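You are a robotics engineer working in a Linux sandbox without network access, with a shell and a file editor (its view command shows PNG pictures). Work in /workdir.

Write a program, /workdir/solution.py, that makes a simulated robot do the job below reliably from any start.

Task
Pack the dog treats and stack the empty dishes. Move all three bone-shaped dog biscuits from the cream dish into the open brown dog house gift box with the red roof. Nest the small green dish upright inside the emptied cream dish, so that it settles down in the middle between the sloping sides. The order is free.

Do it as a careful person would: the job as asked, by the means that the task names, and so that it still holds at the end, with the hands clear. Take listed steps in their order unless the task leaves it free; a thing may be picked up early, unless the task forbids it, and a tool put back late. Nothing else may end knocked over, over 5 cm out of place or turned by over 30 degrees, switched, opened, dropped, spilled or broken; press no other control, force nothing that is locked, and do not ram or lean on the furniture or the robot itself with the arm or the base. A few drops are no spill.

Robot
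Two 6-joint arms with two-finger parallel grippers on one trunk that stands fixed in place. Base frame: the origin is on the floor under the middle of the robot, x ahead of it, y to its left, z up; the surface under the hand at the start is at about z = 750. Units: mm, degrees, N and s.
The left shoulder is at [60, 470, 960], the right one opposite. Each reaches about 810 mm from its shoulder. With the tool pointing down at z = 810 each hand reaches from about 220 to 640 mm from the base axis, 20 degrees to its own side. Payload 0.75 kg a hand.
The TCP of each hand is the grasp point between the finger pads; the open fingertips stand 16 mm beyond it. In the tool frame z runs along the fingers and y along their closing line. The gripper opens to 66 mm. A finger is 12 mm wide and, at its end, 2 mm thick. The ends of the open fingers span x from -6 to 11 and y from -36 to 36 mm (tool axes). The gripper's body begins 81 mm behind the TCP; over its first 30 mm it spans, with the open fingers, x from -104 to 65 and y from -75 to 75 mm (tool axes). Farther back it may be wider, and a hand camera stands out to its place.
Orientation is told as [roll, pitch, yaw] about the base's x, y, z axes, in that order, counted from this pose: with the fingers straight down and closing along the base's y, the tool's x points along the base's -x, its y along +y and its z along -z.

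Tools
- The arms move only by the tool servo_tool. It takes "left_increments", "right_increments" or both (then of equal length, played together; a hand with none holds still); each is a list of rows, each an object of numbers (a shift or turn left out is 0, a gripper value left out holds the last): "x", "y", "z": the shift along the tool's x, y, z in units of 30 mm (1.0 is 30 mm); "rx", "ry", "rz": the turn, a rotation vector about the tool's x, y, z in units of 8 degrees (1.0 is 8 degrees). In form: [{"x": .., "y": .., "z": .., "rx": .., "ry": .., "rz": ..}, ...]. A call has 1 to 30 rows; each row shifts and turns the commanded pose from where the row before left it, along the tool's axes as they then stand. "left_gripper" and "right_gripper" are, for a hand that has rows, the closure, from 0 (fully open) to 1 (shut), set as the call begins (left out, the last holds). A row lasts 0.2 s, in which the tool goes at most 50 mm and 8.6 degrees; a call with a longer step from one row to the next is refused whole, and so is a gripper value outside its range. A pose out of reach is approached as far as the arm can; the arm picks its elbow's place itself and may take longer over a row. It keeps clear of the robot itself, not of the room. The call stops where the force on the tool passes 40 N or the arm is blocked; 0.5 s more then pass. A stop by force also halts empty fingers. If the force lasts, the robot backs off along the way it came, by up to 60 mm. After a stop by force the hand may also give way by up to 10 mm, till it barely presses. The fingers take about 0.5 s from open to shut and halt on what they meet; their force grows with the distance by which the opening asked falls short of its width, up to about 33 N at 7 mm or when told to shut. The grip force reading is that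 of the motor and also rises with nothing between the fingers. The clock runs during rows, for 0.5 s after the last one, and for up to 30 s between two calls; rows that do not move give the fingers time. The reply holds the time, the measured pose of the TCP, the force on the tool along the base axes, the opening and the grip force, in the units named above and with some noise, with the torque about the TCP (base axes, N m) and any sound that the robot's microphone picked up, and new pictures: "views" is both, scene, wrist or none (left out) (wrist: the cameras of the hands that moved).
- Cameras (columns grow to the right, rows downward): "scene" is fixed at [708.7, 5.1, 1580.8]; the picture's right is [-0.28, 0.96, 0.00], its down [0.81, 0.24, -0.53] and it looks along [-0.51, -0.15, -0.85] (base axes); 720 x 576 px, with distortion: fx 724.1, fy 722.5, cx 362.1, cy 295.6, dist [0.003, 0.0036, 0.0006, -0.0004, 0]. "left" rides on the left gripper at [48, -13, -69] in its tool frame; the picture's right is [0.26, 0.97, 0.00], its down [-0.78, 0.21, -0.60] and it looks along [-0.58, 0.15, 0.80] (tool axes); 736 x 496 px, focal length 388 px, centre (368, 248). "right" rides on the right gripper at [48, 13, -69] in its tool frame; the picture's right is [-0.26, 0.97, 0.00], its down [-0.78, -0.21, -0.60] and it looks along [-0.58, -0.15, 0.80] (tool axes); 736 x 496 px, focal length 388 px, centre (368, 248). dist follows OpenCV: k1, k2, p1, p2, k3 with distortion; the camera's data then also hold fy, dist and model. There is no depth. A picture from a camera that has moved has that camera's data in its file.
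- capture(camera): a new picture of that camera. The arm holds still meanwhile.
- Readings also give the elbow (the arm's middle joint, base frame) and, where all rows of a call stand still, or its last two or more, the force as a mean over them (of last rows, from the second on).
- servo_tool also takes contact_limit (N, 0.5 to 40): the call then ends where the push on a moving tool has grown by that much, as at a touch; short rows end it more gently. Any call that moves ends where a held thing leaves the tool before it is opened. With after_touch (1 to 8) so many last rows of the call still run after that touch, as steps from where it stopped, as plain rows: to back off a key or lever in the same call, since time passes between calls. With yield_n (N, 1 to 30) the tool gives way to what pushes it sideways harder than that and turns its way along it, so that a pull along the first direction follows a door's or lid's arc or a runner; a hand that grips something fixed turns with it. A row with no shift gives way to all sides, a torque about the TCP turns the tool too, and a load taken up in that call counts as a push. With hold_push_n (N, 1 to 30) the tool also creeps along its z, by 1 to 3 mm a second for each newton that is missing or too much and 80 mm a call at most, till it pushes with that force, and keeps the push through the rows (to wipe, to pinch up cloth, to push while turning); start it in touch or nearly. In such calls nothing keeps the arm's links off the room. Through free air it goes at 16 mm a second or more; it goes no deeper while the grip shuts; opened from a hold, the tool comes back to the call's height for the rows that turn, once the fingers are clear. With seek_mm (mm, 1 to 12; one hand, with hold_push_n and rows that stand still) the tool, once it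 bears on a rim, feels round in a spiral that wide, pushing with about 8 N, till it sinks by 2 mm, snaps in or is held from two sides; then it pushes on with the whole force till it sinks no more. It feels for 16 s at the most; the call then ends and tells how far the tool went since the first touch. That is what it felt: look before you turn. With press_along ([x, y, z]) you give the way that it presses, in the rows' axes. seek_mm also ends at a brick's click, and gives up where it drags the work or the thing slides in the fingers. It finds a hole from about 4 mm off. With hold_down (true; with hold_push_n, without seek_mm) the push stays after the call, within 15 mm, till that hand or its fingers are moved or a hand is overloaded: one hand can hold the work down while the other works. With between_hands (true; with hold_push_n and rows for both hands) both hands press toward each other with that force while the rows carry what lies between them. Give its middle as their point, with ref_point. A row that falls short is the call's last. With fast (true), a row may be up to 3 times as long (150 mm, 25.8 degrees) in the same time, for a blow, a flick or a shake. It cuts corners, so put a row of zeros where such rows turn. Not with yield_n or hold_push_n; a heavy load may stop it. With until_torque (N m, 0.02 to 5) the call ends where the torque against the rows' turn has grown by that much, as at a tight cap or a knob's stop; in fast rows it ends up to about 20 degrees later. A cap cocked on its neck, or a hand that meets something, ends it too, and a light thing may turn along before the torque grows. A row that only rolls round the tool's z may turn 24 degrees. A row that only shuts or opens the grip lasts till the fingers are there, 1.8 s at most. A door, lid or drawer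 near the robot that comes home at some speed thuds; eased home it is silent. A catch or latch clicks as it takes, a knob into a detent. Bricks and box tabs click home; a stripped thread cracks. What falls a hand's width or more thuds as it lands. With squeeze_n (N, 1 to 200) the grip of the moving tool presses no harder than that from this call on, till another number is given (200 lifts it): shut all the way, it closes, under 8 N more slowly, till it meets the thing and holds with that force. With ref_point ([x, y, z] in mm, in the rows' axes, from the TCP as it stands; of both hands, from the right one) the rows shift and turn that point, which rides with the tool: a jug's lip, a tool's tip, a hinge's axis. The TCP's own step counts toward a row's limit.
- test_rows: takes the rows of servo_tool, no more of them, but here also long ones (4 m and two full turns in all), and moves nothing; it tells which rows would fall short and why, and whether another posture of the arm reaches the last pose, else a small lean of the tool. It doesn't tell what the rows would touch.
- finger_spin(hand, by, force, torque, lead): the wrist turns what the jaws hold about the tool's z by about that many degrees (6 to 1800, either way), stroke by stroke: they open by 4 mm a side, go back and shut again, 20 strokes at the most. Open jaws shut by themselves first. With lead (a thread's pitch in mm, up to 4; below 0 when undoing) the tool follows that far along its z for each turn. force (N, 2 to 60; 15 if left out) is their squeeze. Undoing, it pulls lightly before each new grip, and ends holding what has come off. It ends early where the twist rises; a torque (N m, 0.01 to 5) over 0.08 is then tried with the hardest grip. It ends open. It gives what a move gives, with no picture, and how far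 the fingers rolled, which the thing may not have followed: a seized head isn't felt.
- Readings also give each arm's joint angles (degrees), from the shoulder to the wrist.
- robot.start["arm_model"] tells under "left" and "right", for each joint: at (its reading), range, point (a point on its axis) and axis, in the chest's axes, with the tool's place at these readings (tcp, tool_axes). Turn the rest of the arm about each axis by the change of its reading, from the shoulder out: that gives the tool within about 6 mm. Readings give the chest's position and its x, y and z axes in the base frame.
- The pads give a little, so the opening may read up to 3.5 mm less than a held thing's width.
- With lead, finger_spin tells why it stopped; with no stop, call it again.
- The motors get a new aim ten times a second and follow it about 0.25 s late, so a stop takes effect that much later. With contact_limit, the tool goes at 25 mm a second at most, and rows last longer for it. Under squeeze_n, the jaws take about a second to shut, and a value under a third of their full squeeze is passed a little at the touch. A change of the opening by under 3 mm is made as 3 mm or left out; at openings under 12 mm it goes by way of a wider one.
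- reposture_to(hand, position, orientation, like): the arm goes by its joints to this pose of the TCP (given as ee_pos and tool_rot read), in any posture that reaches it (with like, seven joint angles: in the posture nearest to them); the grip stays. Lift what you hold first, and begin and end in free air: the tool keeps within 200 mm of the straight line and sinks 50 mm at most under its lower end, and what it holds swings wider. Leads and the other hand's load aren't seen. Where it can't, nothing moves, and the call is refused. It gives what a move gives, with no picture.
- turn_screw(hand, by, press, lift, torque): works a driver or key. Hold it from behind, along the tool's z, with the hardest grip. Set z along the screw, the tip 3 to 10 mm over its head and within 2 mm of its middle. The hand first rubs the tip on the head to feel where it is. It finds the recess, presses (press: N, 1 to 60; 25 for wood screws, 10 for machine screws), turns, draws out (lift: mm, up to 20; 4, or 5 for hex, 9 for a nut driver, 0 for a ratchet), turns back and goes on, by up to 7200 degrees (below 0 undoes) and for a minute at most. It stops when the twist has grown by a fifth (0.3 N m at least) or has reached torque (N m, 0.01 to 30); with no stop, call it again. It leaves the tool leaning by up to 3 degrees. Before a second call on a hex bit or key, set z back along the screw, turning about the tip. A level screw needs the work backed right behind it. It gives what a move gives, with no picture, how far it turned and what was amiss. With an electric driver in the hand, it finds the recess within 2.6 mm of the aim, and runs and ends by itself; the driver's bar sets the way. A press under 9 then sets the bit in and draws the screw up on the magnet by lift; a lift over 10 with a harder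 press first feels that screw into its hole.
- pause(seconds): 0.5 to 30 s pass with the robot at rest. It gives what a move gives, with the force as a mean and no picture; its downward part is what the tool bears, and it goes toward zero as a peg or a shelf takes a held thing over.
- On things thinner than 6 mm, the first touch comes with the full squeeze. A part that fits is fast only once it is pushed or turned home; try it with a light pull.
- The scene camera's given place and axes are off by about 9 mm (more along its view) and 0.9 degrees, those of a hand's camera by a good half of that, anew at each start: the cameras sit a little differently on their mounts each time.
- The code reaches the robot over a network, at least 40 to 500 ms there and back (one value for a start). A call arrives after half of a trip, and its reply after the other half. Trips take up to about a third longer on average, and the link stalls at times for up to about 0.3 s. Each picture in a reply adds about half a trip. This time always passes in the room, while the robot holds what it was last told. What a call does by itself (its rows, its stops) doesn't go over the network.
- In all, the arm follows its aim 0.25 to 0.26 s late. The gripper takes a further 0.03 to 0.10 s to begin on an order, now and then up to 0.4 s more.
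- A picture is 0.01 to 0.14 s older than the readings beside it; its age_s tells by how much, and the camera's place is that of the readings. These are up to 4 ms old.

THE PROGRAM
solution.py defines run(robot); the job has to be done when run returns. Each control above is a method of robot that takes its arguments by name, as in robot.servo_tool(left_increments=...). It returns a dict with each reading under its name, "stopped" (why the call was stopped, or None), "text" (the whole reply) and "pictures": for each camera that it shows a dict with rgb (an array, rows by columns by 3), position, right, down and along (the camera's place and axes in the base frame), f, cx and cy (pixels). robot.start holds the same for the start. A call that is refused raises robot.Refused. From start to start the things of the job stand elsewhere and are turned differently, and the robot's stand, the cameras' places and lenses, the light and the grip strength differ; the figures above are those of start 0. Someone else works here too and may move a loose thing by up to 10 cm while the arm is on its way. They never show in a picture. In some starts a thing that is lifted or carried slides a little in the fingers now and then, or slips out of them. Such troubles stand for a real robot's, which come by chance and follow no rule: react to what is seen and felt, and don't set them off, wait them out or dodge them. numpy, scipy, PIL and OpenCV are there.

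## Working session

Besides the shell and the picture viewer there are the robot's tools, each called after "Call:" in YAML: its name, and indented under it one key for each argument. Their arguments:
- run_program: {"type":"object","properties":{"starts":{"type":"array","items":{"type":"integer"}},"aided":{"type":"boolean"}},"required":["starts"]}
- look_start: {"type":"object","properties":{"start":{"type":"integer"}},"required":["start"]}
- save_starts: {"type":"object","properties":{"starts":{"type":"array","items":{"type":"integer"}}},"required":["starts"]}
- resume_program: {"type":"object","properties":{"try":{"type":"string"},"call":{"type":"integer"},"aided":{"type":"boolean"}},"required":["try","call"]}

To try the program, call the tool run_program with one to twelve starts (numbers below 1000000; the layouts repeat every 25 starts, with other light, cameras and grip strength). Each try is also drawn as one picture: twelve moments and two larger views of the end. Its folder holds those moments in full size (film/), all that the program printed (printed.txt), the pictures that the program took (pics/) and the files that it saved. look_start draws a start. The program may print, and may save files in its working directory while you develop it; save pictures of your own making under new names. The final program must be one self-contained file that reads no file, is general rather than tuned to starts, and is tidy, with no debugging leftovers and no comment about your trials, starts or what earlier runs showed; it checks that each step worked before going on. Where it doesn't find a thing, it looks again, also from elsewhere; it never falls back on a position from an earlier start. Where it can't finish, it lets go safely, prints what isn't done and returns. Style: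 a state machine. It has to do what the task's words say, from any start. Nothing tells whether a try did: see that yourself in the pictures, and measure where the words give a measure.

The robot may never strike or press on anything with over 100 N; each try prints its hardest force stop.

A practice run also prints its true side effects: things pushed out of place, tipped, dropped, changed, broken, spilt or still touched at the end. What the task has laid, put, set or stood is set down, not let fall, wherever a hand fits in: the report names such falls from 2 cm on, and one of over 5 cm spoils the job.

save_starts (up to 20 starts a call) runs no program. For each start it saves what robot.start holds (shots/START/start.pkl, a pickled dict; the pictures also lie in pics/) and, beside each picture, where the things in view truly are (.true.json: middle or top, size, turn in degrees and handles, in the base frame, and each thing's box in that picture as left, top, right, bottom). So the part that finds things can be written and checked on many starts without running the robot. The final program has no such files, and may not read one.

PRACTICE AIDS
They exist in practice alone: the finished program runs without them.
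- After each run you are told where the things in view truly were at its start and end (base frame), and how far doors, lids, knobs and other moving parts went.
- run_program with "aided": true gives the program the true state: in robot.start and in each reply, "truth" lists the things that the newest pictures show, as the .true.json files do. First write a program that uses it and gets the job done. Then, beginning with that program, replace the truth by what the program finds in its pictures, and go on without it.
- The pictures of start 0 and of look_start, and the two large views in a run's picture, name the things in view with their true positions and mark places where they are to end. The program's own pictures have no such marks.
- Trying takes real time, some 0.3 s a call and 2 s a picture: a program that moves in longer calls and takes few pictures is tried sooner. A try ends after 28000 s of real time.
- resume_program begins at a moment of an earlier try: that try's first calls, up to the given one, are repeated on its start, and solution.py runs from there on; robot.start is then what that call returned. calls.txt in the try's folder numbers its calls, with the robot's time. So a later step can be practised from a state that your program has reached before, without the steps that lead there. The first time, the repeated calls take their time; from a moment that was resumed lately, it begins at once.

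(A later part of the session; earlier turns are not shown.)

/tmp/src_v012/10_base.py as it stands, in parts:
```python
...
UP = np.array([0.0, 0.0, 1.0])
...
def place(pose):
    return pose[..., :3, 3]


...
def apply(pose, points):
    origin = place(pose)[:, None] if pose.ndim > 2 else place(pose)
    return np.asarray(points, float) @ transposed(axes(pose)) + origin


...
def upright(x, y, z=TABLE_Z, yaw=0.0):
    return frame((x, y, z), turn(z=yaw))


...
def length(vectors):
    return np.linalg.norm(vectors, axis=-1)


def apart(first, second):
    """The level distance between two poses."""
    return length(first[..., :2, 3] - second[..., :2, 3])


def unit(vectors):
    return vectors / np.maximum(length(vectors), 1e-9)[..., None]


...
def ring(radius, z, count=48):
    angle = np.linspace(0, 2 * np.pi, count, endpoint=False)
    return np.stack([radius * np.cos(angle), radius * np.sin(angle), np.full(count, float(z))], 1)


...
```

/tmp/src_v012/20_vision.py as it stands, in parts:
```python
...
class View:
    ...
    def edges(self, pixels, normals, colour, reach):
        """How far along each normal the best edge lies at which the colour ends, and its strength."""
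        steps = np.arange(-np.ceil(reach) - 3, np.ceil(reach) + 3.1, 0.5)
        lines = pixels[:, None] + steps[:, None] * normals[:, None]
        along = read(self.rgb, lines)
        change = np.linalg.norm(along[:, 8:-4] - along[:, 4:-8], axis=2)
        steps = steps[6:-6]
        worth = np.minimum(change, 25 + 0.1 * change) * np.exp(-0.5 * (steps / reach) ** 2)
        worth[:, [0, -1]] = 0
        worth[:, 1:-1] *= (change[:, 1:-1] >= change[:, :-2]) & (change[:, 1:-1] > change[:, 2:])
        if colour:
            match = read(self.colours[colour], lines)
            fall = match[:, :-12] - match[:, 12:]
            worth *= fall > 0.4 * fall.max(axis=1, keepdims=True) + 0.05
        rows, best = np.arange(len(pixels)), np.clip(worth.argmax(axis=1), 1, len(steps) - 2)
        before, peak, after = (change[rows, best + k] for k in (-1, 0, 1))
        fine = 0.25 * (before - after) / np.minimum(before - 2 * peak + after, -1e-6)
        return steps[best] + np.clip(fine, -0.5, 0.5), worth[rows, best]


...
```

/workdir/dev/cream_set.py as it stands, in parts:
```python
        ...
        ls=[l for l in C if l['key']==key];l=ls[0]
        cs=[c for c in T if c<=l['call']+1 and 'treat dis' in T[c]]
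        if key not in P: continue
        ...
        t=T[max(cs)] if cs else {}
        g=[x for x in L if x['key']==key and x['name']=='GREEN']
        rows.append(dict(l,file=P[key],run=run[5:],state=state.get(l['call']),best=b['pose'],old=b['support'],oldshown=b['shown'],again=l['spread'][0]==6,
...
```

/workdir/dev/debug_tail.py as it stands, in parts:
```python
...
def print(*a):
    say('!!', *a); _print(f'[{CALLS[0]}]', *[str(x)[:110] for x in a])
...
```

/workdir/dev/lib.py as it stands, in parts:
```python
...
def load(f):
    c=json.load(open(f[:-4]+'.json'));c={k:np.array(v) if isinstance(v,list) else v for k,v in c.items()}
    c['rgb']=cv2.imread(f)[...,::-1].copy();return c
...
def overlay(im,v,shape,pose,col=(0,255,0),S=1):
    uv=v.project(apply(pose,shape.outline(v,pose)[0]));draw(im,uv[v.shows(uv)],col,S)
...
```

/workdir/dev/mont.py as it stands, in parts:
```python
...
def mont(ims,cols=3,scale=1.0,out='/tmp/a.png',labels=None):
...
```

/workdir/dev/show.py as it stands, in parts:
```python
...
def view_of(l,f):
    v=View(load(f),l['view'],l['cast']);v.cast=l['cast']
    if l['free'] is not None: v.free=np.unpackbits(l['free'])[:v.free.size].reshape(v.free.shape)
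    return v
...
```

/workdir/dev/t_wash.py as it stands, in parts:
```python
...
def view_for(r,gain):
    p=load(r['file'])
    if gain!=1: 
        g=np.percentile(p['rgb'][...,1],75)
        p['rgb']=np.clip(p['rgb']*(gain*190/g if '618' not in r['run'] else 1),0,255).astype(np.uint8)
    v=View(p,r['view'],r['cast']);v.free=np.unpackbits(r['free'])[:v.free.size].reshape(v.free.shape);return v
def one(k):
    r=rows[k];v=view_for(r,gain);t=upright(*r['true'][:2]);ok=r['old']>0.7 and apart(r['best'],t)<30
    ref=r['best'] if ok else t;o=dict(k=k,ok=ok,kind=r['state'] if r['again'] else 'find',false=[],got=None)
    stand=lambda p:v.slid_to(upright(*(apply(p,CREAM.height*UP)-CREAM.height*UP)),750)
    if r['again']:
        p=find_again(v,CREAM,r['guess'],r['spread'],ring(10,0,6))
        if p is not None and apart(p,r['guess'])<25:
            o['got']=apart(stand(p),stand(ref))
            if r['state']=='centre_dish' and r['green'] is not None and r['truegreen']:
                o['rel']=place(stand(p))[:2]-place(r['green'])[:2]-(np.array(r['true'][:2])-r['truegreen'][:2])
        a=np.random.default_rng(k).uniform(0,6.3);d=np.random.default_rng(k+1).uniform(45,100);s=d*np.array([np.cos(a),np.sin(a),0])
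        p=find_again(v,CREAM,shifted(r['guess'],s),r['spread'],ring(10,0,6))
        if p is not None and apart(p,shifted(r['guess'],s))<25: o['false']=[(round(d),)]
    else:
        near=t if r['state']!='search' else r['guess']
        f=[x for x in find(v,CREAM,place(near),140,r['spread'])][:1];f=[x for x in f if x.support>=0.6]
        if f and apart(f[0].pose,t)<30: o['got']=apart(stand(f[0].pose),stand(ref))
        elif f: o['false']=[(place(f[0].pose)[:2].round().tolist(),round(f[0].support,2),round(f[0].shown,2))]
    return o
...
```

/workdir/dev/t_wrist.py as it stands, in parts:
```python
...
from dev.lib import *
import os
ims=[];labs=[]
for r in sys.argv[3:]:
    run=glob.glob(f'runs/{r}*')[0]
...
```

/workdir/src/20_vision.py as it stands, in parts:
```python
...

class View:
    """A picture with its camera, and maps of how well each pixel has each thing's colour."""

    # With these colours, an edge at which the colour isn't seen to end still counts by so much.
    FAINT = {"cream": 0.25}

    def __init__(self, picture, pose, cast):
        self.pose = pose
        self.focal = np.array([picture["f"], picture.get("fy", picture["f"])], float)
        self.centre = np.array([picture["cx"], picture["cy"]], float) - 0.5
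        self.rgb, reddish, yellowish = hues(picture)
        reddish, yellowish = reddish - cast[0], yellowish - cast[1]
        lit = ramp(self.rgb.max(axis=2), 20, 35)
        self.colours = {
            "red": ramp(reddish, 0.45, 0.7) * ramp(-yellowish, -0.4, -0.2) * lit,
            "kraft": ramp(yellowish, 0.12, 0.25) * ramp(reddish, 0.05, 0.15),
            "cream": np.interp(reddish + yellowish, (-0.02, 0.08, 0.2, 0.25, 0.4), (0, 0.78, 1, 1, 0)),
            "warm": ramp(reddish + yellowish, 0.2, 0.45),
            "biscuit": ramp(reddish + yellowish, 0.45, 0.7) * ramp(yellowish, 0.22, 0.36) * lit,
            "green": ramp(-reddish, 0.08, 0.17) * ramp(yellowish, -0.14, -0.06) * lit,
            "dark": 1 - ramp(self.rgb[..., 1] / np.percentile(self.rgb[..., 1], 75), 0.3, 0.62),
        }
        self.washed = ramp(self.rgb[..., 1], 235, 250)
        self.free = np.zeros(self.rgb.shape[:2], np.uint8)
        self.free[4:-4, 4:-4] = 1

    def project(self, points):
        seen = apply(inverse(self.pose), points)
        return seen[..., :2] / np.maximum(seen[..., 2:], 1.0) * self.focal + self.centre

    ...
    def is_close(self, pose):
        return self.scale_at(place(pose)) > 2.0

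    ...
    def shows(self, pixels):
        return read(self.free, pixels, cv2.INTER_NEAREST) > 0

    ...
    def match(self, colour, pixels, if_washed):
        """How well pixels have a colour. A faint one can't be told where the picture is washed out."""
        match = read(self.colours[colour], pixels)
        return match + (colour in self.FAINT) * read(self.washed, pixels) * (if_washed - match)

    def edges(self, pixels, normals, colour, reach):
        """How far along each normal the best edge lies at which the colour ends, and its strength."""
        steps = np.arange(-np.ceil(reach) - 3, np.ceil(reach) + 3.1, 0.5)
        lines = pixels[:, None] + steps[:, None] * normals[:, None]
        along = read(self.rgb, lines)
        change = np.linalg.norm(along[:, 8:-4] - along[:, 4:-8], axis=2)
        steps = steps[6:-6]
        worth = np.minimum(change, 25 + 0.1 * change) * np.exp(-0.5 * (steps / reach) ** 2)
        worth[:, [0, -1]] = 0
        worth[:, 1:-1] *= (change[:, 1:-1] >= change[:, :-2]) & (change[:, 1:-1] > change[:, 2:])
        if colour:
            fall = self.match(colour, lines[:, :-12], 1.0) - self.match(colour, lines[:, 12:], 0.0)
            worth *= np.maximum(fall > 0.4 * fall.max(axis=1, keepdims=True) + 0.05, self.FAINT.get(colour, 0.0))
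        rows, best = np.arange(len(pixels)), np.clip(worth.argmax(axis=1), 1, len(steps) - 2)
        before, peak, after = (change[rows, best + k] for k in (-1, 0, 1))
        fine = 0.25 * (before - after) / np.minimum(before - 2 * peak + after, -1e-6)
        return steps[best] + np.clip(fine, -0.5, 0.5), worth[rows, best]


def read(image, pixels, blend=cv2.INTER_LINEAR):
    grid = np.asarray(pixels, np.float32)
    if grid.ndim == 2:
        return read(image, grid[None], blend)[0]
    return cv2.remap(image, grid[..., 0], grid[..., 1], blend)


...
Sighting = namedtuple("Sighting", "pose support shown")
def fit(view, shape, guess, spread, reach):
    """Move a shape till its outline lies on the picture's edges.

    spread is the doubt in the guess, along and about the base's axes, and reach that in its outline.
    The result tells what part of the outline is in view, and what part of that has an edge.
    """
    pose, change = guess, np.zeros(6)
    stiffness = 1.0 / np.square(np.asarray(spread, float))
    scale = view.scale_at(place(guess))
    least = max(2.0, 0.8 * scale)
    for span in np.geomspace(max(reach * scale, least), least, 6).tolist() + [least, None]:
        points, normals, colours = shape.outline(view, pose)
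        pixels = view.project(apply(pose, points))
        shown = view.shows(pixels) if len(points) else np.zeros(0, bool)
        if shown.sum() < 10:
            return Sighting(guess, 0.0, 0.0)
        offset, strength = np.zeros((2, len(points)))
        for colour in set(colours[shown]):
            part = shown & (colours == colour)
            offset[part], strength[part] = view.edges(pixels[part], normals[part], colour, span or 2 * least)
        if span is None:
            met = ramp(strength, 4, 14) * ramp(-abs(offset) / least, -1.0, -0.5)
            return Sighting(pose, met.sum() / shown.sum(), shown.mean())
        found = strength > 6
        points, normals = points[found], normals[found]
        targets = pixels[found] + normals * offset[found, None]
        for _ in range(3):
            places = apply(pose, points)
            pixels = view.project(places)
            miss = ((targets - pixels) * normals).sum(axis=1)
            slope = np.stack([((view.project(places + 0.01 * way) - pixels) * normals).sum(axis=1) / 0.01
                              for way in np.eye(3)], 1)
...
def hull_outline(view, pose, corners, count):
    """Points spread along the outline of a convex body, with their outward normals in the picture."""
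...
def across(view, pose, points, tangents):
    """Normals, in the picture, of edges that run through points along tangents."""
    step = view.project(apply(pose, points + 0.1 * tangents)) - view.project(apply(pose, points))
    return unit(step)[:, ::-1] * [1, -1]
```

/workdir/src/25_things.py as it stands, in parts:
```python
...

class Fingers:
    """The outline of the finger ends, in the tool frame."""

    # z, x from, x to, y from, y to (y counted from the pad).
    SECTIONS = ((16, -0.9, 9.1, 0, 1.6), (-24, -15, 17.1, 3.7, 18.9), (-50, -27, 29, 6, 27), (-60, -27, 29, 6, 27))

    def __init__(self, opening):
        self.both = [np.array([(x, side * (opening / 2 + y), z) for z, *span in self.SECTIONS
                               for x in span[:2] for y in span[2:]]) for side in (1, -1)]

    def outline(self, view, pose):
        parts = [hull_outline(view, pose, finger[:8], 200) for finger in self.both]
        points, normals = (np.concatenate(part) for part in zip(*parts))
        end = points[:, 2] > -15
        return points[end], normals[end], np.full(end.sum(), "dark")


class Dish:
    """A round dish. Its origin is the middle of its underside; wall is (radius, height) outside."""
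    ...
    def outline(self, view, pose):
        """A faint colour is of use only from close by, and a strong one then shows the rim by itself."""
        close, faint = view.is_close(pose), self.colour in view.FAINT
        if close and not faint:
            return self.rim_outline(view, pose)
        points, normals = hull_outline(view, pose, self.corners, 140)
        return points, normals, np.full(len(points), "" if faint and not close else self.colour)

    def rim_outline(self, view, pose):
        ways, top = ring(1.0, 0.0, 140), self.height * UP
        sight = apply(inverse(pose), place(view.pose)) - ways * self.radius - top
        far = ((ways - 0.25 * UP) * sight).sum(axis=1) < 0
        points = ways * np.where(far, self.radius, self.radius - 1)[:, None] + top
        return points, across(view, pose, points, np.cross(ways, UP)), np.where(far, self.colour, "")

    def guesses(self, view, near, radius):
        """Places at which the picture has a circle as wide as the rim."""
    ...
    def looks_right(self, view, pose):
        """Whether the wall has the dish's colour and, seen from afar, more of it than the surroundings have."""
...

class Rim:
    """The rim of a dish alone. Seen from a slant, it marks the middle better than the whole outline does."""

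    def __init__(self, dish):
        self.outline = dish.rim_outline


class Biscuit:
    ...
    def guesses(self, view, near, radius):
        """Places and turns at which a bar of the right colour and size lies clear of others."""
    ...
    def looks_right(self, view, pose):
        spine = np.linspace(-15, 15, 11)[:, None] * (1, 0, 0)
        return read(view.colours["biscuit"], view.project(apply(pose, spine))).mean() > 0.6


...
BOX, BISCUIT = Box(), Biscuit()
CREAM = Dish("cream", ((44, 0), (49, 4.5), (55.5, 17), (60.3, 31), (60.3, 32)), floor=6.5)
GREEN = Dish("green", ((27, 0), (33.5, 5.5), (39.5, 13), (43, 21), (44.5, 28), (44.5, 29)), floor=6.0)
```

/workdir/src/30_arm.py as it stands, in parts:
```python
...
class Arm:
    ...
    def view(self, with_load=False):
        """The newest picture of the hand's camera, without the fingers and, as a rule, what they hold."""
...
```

View /tmp/a.png

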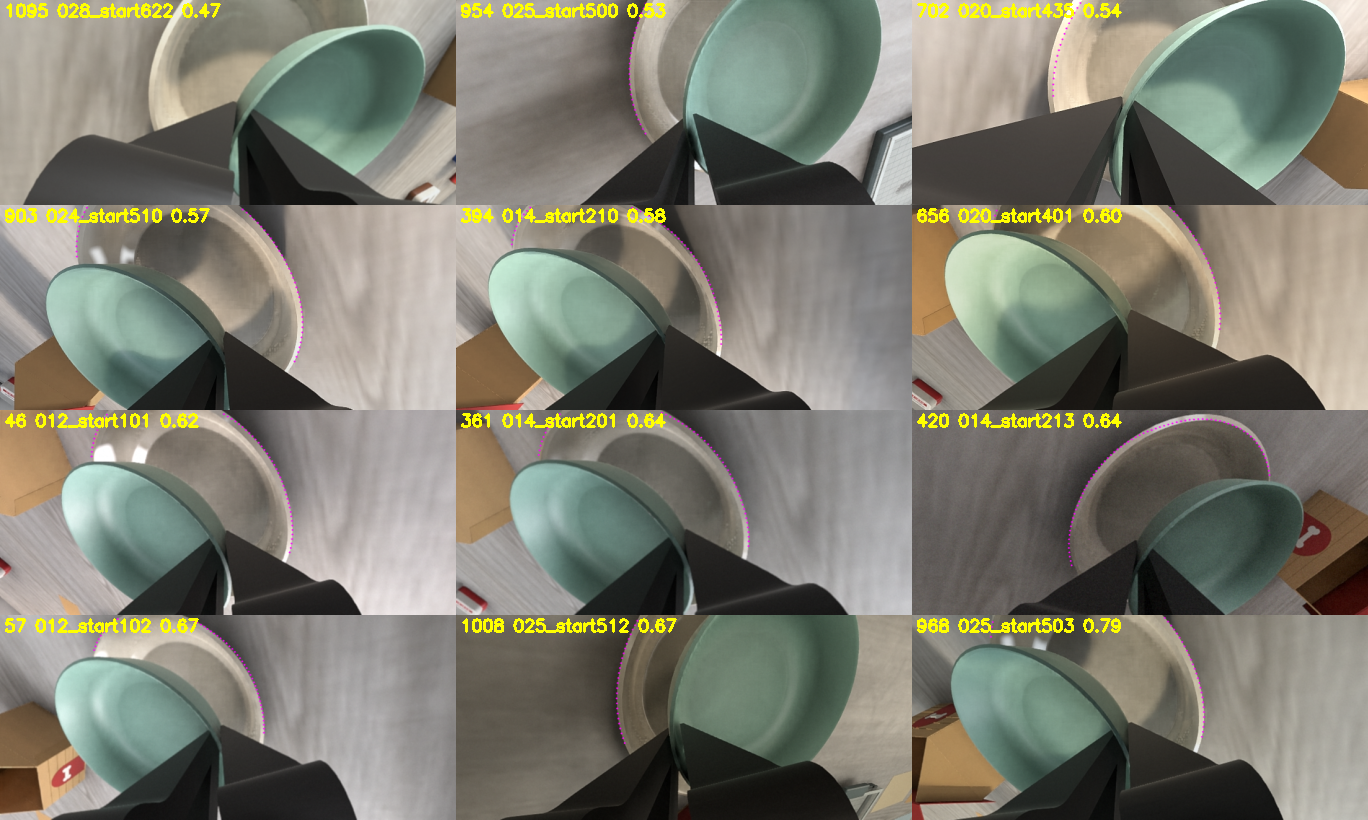

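```bash
cd /workdir && cp -r src /tmp/src_v3 && sed -i "s/c<=l\['call'\]+1 and/c<=l['call'] and/; s/g=\[x for x in L if x\['key'\]==key and x\['name'\]=='GREEN'\]/g=[x for x in L if x['key']==key and x['name']=='GREEN' and x['spread'][3]==7]/" dev/cream_set.py && python3 -m dev.cream_set 011 012 013 014 015 020 021 024 025 028 | tail -1
sed -i "s/place(r\['green'\])\[:2\]/apply(r['green'],14.5*UP)[:2]/" dev/t_wash.py
export OMP_NUM_THREADS=1 OPENBLAS_NUM_THREADS=1; python3 -m dev.t_wash 1 1 | cut -c1-400 | grep -v 618/
python3 - <<'E'
import re
p='/workdir/src/20_vision.py';s=open(p).read()
s=s.replace('''    FAINT = {"cream": 0.25}
''','''    FAINT = {"cream": 0.25, "light": 0.25}
''')
s=s.replace('''            "dark": 1 - ramp''','''            "light": np.log(self.rgb[..., 1] + 4),
            "dark": 1 - ramp''')
s=s.replace('''(colour in self.FAINT) * read(self.washed''','''(colour == "cream") * read(self.washed''')
open(p,'w').write(s)
p='/workdir/src/25_things.py';s=open(p).read()
s=s.replace('''        if close and not faint:
            return self.rim_outline(view, pose)
''','''        if close and not faint:
            return self.rim_outline(view, pose)
        if faint and (close or VARIANT > 0):
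            points, normals, _ = self.rim_outline(view, pose)
            return points, normals, np.full(len(points), "light")
''')
s=s.replace("class Fingers:","import os\nVARIANT=int(os.environ.get('V',0))\nclass Fingers:")
open(p,'w').write(s)
E
for v in 0 1; do echo V=$v; V=$v python3 -m dev.t_wash 1 1 | cut -c1-700; done
```

```text
centre_dish 189 [46.5 56.8 62.8 68.8 82.2 93. ]
find 562 missed 0 err [0.  0.6 1.8 3.4] false 1
reach_biscuit 257 missed 2 err [0.  1.1 1.5 2.6] false 0
centre_dish 189 missed 1 err [0.  0.6 4.1 5.2] false 1
rel [ 1.5  5.2 25.  28.2]
false: [(968, 'cent', (93,)), (1059, 'find', ([649.0, -318.0], np.float64(0.65), np.float64(0.54)))]
V=0
find 562 missed 0 err [0.  0.6 1.8 3.4] false 1
reach_biscuit 257 missed 4 err [0.6 2.4 2.9 3. ] false 0
centre_dish 189 missed 1 err [2.2 4.2 5.5 7.7] false 1
rel [ 2.2  5.  26.6 30.3]
618/622: [('618', 4, 'find', None), ('618', 9, 'find', 3), ('618', 10, 'reac', None), ('618', 22, 'find', None), ('618', 25, 'find', 2), ('618', 26, 'find', None), ('618', 28, 'reac', None), ('618', 40, 'find', None), ('618', 98, 'find', None), ('622', 3, 'find', 0), ('622', 4, 'reac', 3), ('622', 15, 'find', 0), ('622', 16, 'reac', 1), ('622', 28, 'find', 2), ('622', 29, 'reac', 0), ('622', 43, 'find', 0), ('622', 51, 'cent', 9), ('622', 61, 'find', 0), ('622', 71, 'cent', 8), ('622', 78, 'find', 1)]
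false: [(968, 'cent', (93,)), (1059, 'find', ([649.0, -318.0], np.float64(0.65), np.float64(0.54)))]
V=1
find 562 missed 24 err [0.5 2.  2.7 5.4] false 0
reach_biscuit 257 missed 4 err [0.6 2.4 2.9 3. ] false 0
centre_dish 189 missed 1 err [2.2 4.2 5.5 7.7] false 2
rel [ 2.2  5.  26.6 30.3]
618/622: [('618', 4, 'find', None), ('618', 9, 'find', None), ('618', 10, 'reac', None), ('618', 22, 'find', None), ('618', 26, 'find', None), ('618', 28, 'reac', None), ('618', 40, 'find', None), ('618', 98, 'find', None), ('622', 3, 'find', 0), ('622', 4, 'reac', 3), ('622', 15, 'find', 1), ('622', 16, 'reac', 1), ('622', 28, 'find', 2), ('622', 29, 'reac', 0), ('622', 43, 'find', 1), ('622', 51, 'cent', 9), ('622', 61, 'find', 1), ('622', 71, 'cent', 8), ('622', 78, 'find', 2)]
false: [(968, 'cent', (93,)), (1027, 'cent', (90,))]
```

```bash
cd /workdir && python3 -m dev.t_tmp && cat > dev/t_rel.py <<'E'
from dev.show import *
rows=pickle.load(open('/tmp/cream.pkl','rb'));R=pickle.load(open('/tmp/wash.pkl','rb'));E=[]
for o in R:
    if 'rel' in o and length(o['rel'])<12:
        r=rows[o['k']];v=view_of(r,r['file']);p=CREAM.outline(v,r['best'])[0];sh=v.shows(v.project(apply(r['best'],p)))
        d=unit((apply(r['best'],p[sh]).mean(0)-place(r['best']))*(1,1,0))[:2];e=unit((place(v.pose)-place(r['best']))*(1,1,0))[:2]
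        E.append((o['rel']@d,o['rel']@(-d[1],d[0]),o['rel']@e,length(o['rel'])))
E=np.array(E);print(len(E),'along arc, across, toward camera, size: mean',E.mean(0),'sd',E.std(0),np.percentile(E[:,3],[50,90,98]))
E
export OMP_NUM_THREADS=1; python3 -m dev.t_rel
```

```text
175 along arc, across, toward camera, size: mean [1.7 0.3 1.7 2.2] sd [1.5 1.3 1.6 1.4] [2.1 3.6 5.5]
```

View /tmp/a.png

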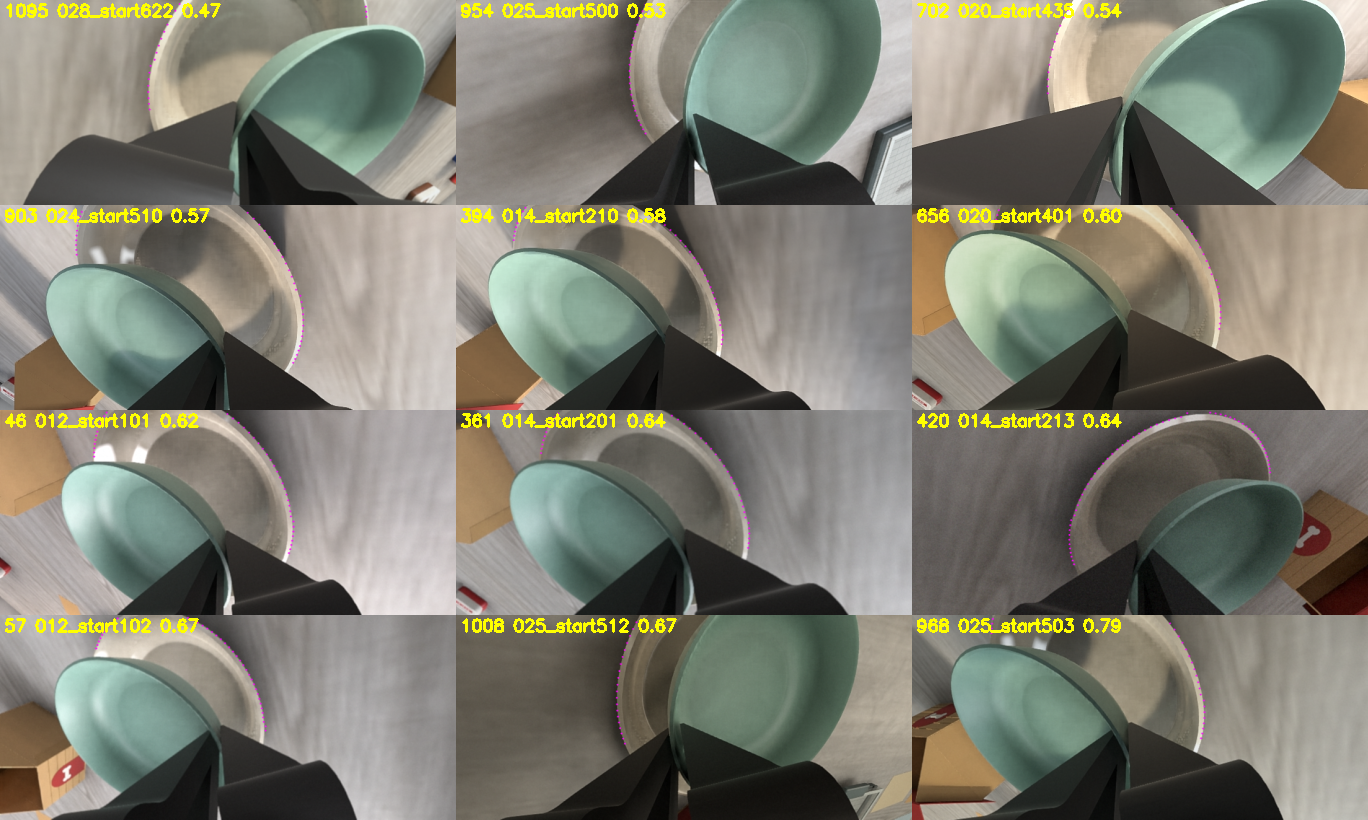

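```bash
cd /workdir && python3 - <<'E'
p='/workdir/src/25_things.py';s=open(p).read()
s=s.replace('''        if faint and (close or VARIANT > 0):
            points, normals, _ = self.rim_outline(view, pose)
            return points, normals, np.full(len(points), "light")
''','''        if faint and close and VARIANT == 0:
            points, normals = hull_outline(view, pose, self.corners, 140)
            return points, normals, np.full(len(points), "light")
        if faint and (close and VARIANT == 1 or VARIANT == 2):
            points = ring(self.radius, self.height, 140)
            return points, across(view, pose, points, np.cross(unit(points * (1, 1, 0)), UP)), np.full(len(points), "light")
''')
open(p,'w').write(s)
p='/workdir/src/20_vision.py';s=open(p).read()
s=s.replace('''            return Sighting(pose, met.sum() / shown.sum(), shown.mean())
''','''            shown = np.maximum(met, shown * (1 - WASH * read(view.washed, pixels + 4 * normals)))
            return Sighting(pose, met.sum() / max(shown.sum(), 10), shown.mean())
''')
s=s.replace("class View:","import os\nWASH=float(os.environ.get('W',0))\nclass View:")
open(p,'w').write(s)
E
export OMP_NUM_THREADS=1 OPENBLAS_NUM_THREADS=1
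for v in 0 1; do echo V=$v; W=0 V=$v python3 -m dev.t_wash 1 1 | cut -c1-300 | grep -v 618/; python3 -m dev.t_rel; done
for v in 0 2; do echo V=$v W=1 gain; W=1 V=$v python3 -m dev.t_wash 1.5 2 | cut -c1-700; done
```

```text
V=0
find 562 missed 0 err [0.  0.6 1.8 3.4] false 1
reach_biscuit 257 missed 3 err [0.7 2.3 2.8 3. ] false 0
centre_dish 189 missed 0 err [0.  2.1 3.4 5. ] false 0
rel [ 1.4  4.7 25.1 28.2]
false: [(1059, 'find', ([649.0, -318.0], np.float64(0.65), np.float64(0.54)))]
178 along arc, across, toward camera, size: mean [ 0.5 -0.2  0.5  1.8] sd [2.2 1.  2.1 1.6] [1.3 3.2 7.3]
V=1
find 562 missed 0 err [0.  0.6 1.8 3.4] false 1
reach_biscuit 257 missed 3 err [0.6 2.4 2.9 3. ] false 0
centre_dish 189 missed 1 err [0.5 2.6 4.7 6.5] false 1
rel [ 1.4  3.9 25.7 29.2]
false: [(968, 'cent', (93,)), (1059, 'find', ([649.0, -318.0], np.float64(0.65), np.float64(0.54)))]
176 along arc, across, toward camera, size: mean [1.  0.  1.  1.7] sd [1.8 0.9 1.8 1.5] [1.3 2.9 6.2]
V=0 W=1 gain
find 265 missed 6 err [ 0.8 11.  15.1 32.6] false 17
reach_biscuit 143 missed 3 err [0.5 1.6 2.4 5.3] false 2
centre_dish 102 missed 5 err [0.3 2.1 3.9 6.3] false 6
rel [ 1.4  4.9 26.1 28.1]
618/622: [('618', 4, 'find', 13), ('618', 9, 'find', 3), ('618', 10, 'reac', 2), ('618', 22, 'find', 5), ('618', 25, 'find', 2), ('618', 26, 'find', 5), ('618', 28, 'reac', 1), ('618', 40, 'find', 26), ('618', 44, 'find', 2), ('618', 45, 'find', 4), ('618', 84, 'find', 2), ('618', 98, 'find', None), ('618', 101, 'find', 2), ('622', 3, 'find', 0), ('622', 4, 'reac', 2), ('622', 15, 'find', 1), ('622', 16, 'reac', 0), ('622', 28, 'find', 2), ('622', 29, 'reac', 2), ('622', 43, 'find', 0), ('622', 51, 'cent', 6), ('622', 61, 'find', 6), ('622', 71, 'cent', 6), ('622', 78, 'find', 2)]
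false: [(72, 'cent', (72,)), (136, 'find', ([372.0, -21.0], np.float64(0.79), np.float64(0.74))), (176, 'cent', (72,)), (394, 'cent', (49,)), (416, 'cent', (97,)), (486, 'cent', (74,)), (596, 'reac', (86,)), (842, 'reac', (98,)), (968, 'cent', (93,)), (1052, 'find', ([410.0, -108.0], np.float64(0.84), np.float64(0.35))), (1056, 'find', ([413.0, -137.0], np.float64(0.63), np.float64(0.49))), (1057, 'find', ([666.0, -331.0], np.float64(0.67), np.float64(0.72))), (1059, 'find', ([649.0, -318.0], np.float64(0.79), np.float64(0.44))), (1061, 'find', ([627.0, -343.0], np.float64(0.72), np.float64(0.56)))]
V=2 W=1 gain
find 265 missed 16 err [0.4 2.  3.5 5.6] false 1
reach_biscuit 143 missed 1 err [0.5 1.5 2.1 4.9] false 4
centre_dish 102 missed 5 err [0.6 3.3 5.5 6.5] false 4
rel [ 1.3  4.1 26.6 29. ]
618/622: [('618', 4, 'find', None), ('618', 9, 'find', 2), ('618', 10, 'reac', 2), ('618', 22, 'find', 3), ('618', 25, 'find', 4), ('618', 26, 'find', 3), ('618', 28, 'reac', 1), ('618', 40, 'find', 4), ('618', 44, 'find', 4), ('618', 84, 'find', 2), ('618', 98, 'find', None), ('618', 101, 'find', 3), ('622', 3, 'find', 0), ('622', 4, 'reac', 2), ('622', 15, 'find', 1), ('622', 16, 'reac', 0), ('622', 28, 'find', 2), ('622', 29, 'reac', 2), ('622', 43, 'find', 0), ('622', 51, 'cent', 7), ('622', 61, 'find', 0), ('622', 71, 'cent', 6), ('622', 78, 'find', 1)]
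false: [(64, 'cent', (48,)), (72, 'cent', (72,)), (394, 'cent', (49,)), (530, 'reac', (91,)), (596, 'reac', (86,)), (898, 'reac', (90,)), (968, 'cent', (93,)), (1034, 'reac', (63,)), (1064, 'find', ([527.0, 261.0], np.float64(0.62), np.float64(0.45)))]
```

```bash
cd /workdir && cp /tmp/src_v3/2*.py src/ && python3 - <<'E'
def sub(p,*pairs):
    s=open(p).read()
    for a,b in pairs:
        assert s.count(a)==1,(p,a,s.count(a));s=s.replace(a,b)
    open(p,'w').write(s)
sub('/workdir/src/20_vision.py',
('''    # With these colours, an edge at which the colour isn't seen to end still counts by so much.
    FAINT = {"cream": 0.25}

''',''),
('''            "dark": 1 - ramp''','''            "light": np.log(self.rgb[..., 1] + 4),
            "dark": 1 - ramp'''),
('''A faint one can't be told where''','''Cream can't be told where'''),
('''(colour in self.FAINT) * read(self.washed''','''(colour == "cream") * read(self.washed'''),
('''            fall = self.match(colour, lines[:, :-12], 1.0) - self.match(colour, lines[:, 12:], 0.0)
            worth *= np.maximum(fall > 0.4 * fall.max(axis=1, keepdims=True) + 0.05, self.FAINT.get(colour, 0.0))
''','''            match = read(self.colours[colour], lines)
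            fall = match[:, :-12] - match[:, 12:]
            worth *= np.maximum(fall > 0.4 * fall.max(axis=1, keepdims=True) + 0.05, LOW * (colour == "light"))
'''),
('''    The result tells what part of the outline is in view, and what part of that has an edge.
''','''    The result tells what part of the outline is in view, and what part of that has an edge.
    A light thing's outline is out of view where the picture is washed out beside it.
'''),
('''            return Sighting(pose, met.sum() / shown.sum(), shown.mean())
''','''            shown = np.maximum(met, shown * (1 - (colours == "light") * read(view.washed, pixels + 4 * normals)))
            return Sighting(pose, met.sum() / max(shown.sum(), 10), shown.mean())
'''),
("class View:","import os\nLOW=float(os.environ.get('L',0.25));TH=float(os.environ.get('T',0.25));DR=float(os.environ.get('D',0))\nclass View:"))
sub('/workdir/src/25_things.py',
('''        """A faint colour is of use only from close by, and a strong one then shows the rim by itself."""
        close, faint = view.is_close(pose), self.colour in view.FAINT
        if close and not faint:
            return self.rim_outline(view, pose)
        points, normals = hull_outline(view, pose, self.corners, 140)
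        return points, normals, np.full(len(points), "" if faint and not close else self.colour)

    def rim_outline(self, view, pose):
''','''        if view.is_close(pose):
            return self.rim_outline(view, pose)
        return *hull_outline(view, pose, self.corners, 140), np.full(140, self.colour)

    def rim_outline(self, view, pose):
'''),
('''class Rim:''','''class PaleDish(Dish):
    """A dish of nearly the table's colour. From close by and in a washed-out picture it is told by its light rim."""

    def outline(self, view, pose):
        if view.is_close(pose) or read(view.washed, view.project(apply(pose, self.landmarks))).mean() > TH:
            ways = ring(1.0, 0.0, 140)
            points = ways * (self.radius + DR) + self.height * UP
            return points, across(view, pose, points, np.cross(ways, UP)), np.full(140, "light")
        return *hull_outline(view, pose, self.corners, 140), np.full(140, "")


class Rim:'''),
('CREAM = Dish(','CREAM = PaleDish('))
E
export OMP_NUM_THREADS=1 OPENBLAS_NUM_THREADS=1
python3 -m dev.t_wash 1 1 | cut -c1-700; python3 -m dev.t_rel
for t in 0.15 0.3; do echo T=$t; T=$t python3 -m dev.t_wash 1.5 2 | cut -c1-500; done;  echo L=0; L=0 python3 -m dev.t_wash 1.5 2 | cut -c1-500
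```

```text
find 562 missed 0 err [0.  0.6 1.8 3.4] false 0
reach_biscuit 257 missed 1 err [0.6 2.4 2.9 3. ] false 0
centre_dish 189 missed 1 err [0.5 2.6 4.7 6.5] false 1
rel [ 1.4  3.9 25.7 29.2]
618/622: [('618', 4, 'find', None), ('618', 9, 'find', 2), ('618', 10, 'reac', 2), ('618', 22, 'find', 3), ('618', 25, 'find', 4), ('618', 26, 'find', 3), ('618', 28, 'reac', 1), ('618', 40, 'find', 4), ('618', 44, 'find', 4), ('618', 84, 'find', 2), ('618', 98, 'find', None), ('618', 101, 'find', 3), ('622', 3, 'find', 0), ('622', 4, 'reac', 3), ('622', 15, 'find', 0), ('622', 16, 'reac', 1), ('622', 28, 'find', 2), ('622', 29, 'reac', 0), ('622', 43, 'find', 0), ('622', 51, 'cent', 7), ('622', 61, 'find', 0), ('622', 71, 'cent', 6), ('622', 78, 'find', 1)]
false: [(968, 'cent', (93,))]
176 along arc, across, toward camera, size: mean [1.  0.  1.  1.7] sd [1.8 0.9 1.8 1.5] [1.3 2.9 6.2]
T=0.15
find 265 missed 16 err [0.4 2.  3.5 5.6] false 0
reach_biscuit 143 missed 1 err [0.5 1.5 2.1 4.9] false 4
centre_dish 102 missed 5 err [0.6 3.3 5.5 6.5] false 4
rel [ 1.3  4.1 26.6 29. ]
618/622: [('618', 4, 'find', None), ('618', 9, 'find', 2), ('618', 10, 'reac', 2), ('618', 22, 'find', 3), ('618', 25, 'find', 4), ('618', 26, 'find', 3), ('618', 28, 'reac', 1), ('618', 40, 'find', 4), ('618', 44, 'find', 4), ('618', 84, 'find', 2), ('618', 98, 'find', None), ('618', 101, 'find', 3), ('622', 3, 'find', 0), ('622', 4, 'reac', 2), ('622', 15, 'find', 1), ('622', 16, 'reac', 0), ('622', 28, 'find', 2), ('622', 29, 'reac', 2), ('622', 43, 'find', 0), ('622', 51, 'cent', 7), ('622',
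false: [(64, 'cent', (48,)), (72, 'cent', (72,)), (394, 'cent', (49,)), (530, 'reac', (91,)), (596, 'reac', (86,)), (898, 'reac', (90,)), (968, 'cent', (93,)), (1034, 'reac', (63,))]
T=0.3
find 265 missed 16 err [0.4 2.  3.5 5.6] false 1
reach_biscuit 143 missed 1 err [0.5 1.5 2.1 4.9] false 4
centre_dish 102 missed 5 err [0.6 3.3 5.5 6.5] false 4
rel [ 1.3  4.1 26.6 29. ]
618/622: [('618', 4, 'find', None), ('618', 9, 'find', 2), ('618', 10, 'reac', 2), ('618', 22, 'find', 3), ('618', 25, 'find', 4), ('618', 26, 'find', 3), ('618', 28, 'reac', 1), ('618', 40, 'find', 4), ('618', 44, 'find', 4), ('618', 84, 'find', 2), ('618', 98, 'find', None), ('618', 101, 'find', 3), ('622', 3, 'find', 0), ('622', 4, 'reac', 2), ('622', 15, 'find', 1), ('622', 16, 'reac', 0), ('622', 28, 'find', 2), ('622', 29, 'reac', 2), ('622', 43, 'find', 0), ('622', 51, 'cent', 7), ('622',
false: [(64, 'cent', (48,)), (72, 'cent', (72,)), (394, 'cent', (49,)), (530, 'reac', (91,)), (596, 'reac', (86,)), (898, 'reac', (90,)), (968, 'cent', (93,)), (1034, 'reac', (63,)), (1059, 'find', ([647.0, -336.0], np.float64(0.63), np.float64(0.46)))]
L=0
find 265 missed 21 err [0.4 1.4 2.7 4.4] false 0
reach_biscuit 143 missed 4 err [0.6 1.7 2.6 4.9] false 3
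centre_dish 102 missed 7 err [0.6 3.  5.8 6.6] false 3
rel [ 1.3  3.5 26.6 29. ]
618/622: [('618', 4, 'find', None), ('618', 9, 'find', 2), ('618', 10, 'reac', 2), ('618', 22, 'find', 3), ('618', 25, 'find', 4), ('618', 26, 'find', 3), ('618', 28, 'reac', 1), ('618', 40, 'find', 4), ('618', 44, 'find', 3), ('618', 84, 'find', 2), ('618', 98, 'find', None), ('618', 101, 'find', 3), ('622', 3, 'find', 1), ('622', 4, 'reac', 2), ('622', 15, 'find', 1), ('622', 16, 'reac', 1), ('622', 28, 'find', 2), ('622', 29, 'reac', 0), ('622', 43, 'find', 0), ('622', 51, 'cent', 7), ('622',
false: [(64, 'cent', (48,)), (394, 'cent', (49,)), (530, 'reac', (91,)), (596, 'reac', (86,)), (968, 'cent', (93,)), (1034, 'reac', (63,))]
```

```bash
cd /workdir && cmp solution.py dev/final_v3.py && echo "solution.py = clean v3"; diff -r /tmp/src_v3 src | cut -c1-170
```

```text
solution.py = clean v3
diff -r /tmp/src_v3/20_vision.py src/20_vision.py
4a5,6
> import os
> LOW=float(os.environ.get('L',0.25));TH=float(os.environ.get('T',0.25));DR=float(os.environ.get('D',0))
8,10d9
<     # With these colours, an edge at which the colour isn't seen to end still counts by so much.
<     FAINT = {"cream": 0.25}
< 
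24a24
>             "light": np.log(self.rgb[..., 1] + 4),
60c60
<         """How well pixels have a colour. A faint one can't be told where the picture is washed out."""
---
>         """How well pixels have a colour. Cream can't be told where the picture is washed out."""
62c62
<         return match + (colour in self.FAINT) * read(self.washed, pixels) * (if_washed - match)
---
>         return match + (colour == "cream") * read(self.washed, pixels) * (if_washed - match)
75,76c75,77
<             fall = self.match(colour, lines[:, :-12], 1.0) - self.match(colour, lines[:, 12:], 0.0)
<             worth *= np.maximum(fall > 0.4 * fall.max(axis=1, keepdims=True) + 0.05, self.FAINT.get(colour, 0.0))
---
>             match = read(self.colours[colour], lines)
>             fall = match[:, :-12] - match[:, 12:]
>             worth *= np.maximum(fall > 0.4 * fall.max(axis=1, keepdims=True) + 0.05, LOW * (colour == "light"))
132a134
>     A light thing's outline is out of view where the picture is washed out beside it.
150c152,153
<             return Sighting(pose, met.sum() / shown.sum(), shown.mean())
---
>             shown = np.maximum(met, shown * (1 - (colours == "light") * read(view.washed, pixels + 4 * normals)))
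>             return Sighting(pose, met.sum() / max(shown.sum(), 10), shown.mean())
diff -r /tmp/src_v3/25_things.py src/25_things.py
44,46c44
<         """A faint colour is of use only from close by, and a strong one then shows the rim by itself."""
<         close, faint = view.is_close(pose), self.colour in view.FAINT
<         if close and not faint:
---
>         if view.is_close(pose):
48,49c46
<         points, normals = hull_outline(view, pose, self.corners, 140)
<         return points, normals, np.full(len(points), "" if faint and not close else self.colour)
---
>         return *hull_outline(view, pose, self.corners, 140), np.full(140, self.colour)
93a91,101
> class PaleDish(Dish):
>     """A dish of nearly the table's colour. From close by and in a washed-out picture it is told by its light rim."""
> 
>     def outline(self, view, pose):
>         if view.is_close(pose) or read(view.washed, view.project(apply(pose, self.landmarks))).mean() > TH:
>             ways = ring(1.0, 0.0, 140)
>             points = ways * (self.radius + DR) + self.height * UP
>             return points, across(view, pose, points, np.cross(ways, UP)), np.full(140, "light")
>         return *hull_outline(view, pose, self.corners, 140), np.full(140, "")
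> 
> 
262c270
< CREAM = Dish("cream", ((44, 0), (49, 4.5), (55.5, 17), (60.3, 31), (60.3, 32)), floor=6.5)
---
> CREAM = PaleDish("cream", ((44, 0), (49, 4.5), (55.5, 17), (60.3, 31), (60.3, 32)), floor=6.5)
```

```bash
cd /workdir && export OMP_NUM_THREADS=1 OPENBLAS_NUM_THREADS=1 && T=0.2 python3 -m dev.t_wash 1.5 2 | head -3 && cat > dev/t_tmp.py <<'E'
import sys;sys.argv=['x','1.5']
from dev.t_wash import *
R=pickle.load(open('/tmp/wash.pkl','rb'));ims=[];labs=[]
for o in R:
    r=rows[o['k']]
    if o['got'] is None and (o['ok'] or o['kind']!='find' or ('618' in r['run'] and r['state']!='search')):
        v=view_for(r,1.5);im=np.ascontiguousarray(v.rgb[...,::-1]).astype(np.uint8)
        g=r['best'] if o['ok'] else upright(*r['true'][:2])
        s=fit(v,CREAM,g,r['spread'],CREAM.REACH);overlay(im,v,CREAM,s.pose,(255,0,255))
        gs=[round(float(apart(x,g))) for x in CREAM.guesses(v,place(g),140)] if not r['again'] else ''
        print(o['k'],o['kind'],r['state'],round(s.support,2),round(s.shown,2),CREAM.looks_right(v,s.pose),gs)
        ims.append(im);labs.append(str(o['k']))
mont(ims,5,0.36,labels=labs)
E
T=0.2 python3 -m dev.t_tmp
```

```text
find 265 missed 16 err [0.4 2.  3.5 5.6] false 0
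reach_biscuit 143 missed 1 err [0.5 1.5 2.1 4.9] false 4
centre_dish 102 missed 5 err [0.6 3.3 5.5 6.5] false 4
100 centre_dish centre_dish 0.36 0.03 True 
126 find check_dishes 0.9 0.53 True [2, 18, 14, 15]
166 find check_dishes 0.66 0.64 True [3, 18, 20, 14]
340 find check_dishes 0.95 0.41 True [2, 14, 16, 16]
342 find check_dishes 0.89 0.48 True [12, 4, 16, 24]
356 find reach_biscuit 0.98 0.37 True [10, 18, 8, 24]
466 find check_dishes 0.83 0.82 True [4, 16, 21, 121]
548 find search 1.0 0.48 True [12, 25, 6, 40]
568 find search 0.96 0.49 True [10, 23, 8, 38]
644 find reach_biscuit 0.97 0.26 True [14, 3, 18, 22]
676 reach_biscuit reach_biscuit 0.96 0.12 True 
680 find check_dishes 0.89 0.83 True [3, 18, 15, 15]
690 find check_dishes 0.81 0.8 True [2, 14, 18, 18]
702 centre_dish centre_dish 0.1 0.03 True 
712 centre_dish centre_dish 0.22 0.05 True 
754 centre_dish centre_dish 0.0 0.0 True 
774 find check_dishes 0.95 0.25 True [16, 10, 12, 20]
778 find check_dishes 0.91 0.57 True [6, 10, 16, 22]
796 find check_dishes 0.56 0.43 True [0, 17, 18, 28]
820 find check_dishes 0.54 0.43 True [3, 18, 29, 18]
836 centre_dish centre_dish 0.92 0.07 True 
864 None None 0.78 0.06 True 
906 None None 0.65 0.19 True 
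940 None None 0.8 0.06 True 
942 None None 0.85 0.06 True 
972 find check_dishes 0.66 0.38 True [8, 10, 12, 18]
1042 find reach_biscuit 0.99 0.24 True [13, 91, 103, 18]
1074 find check_dishes 0.98 0.26 True [25, 31, 10, 40]
```

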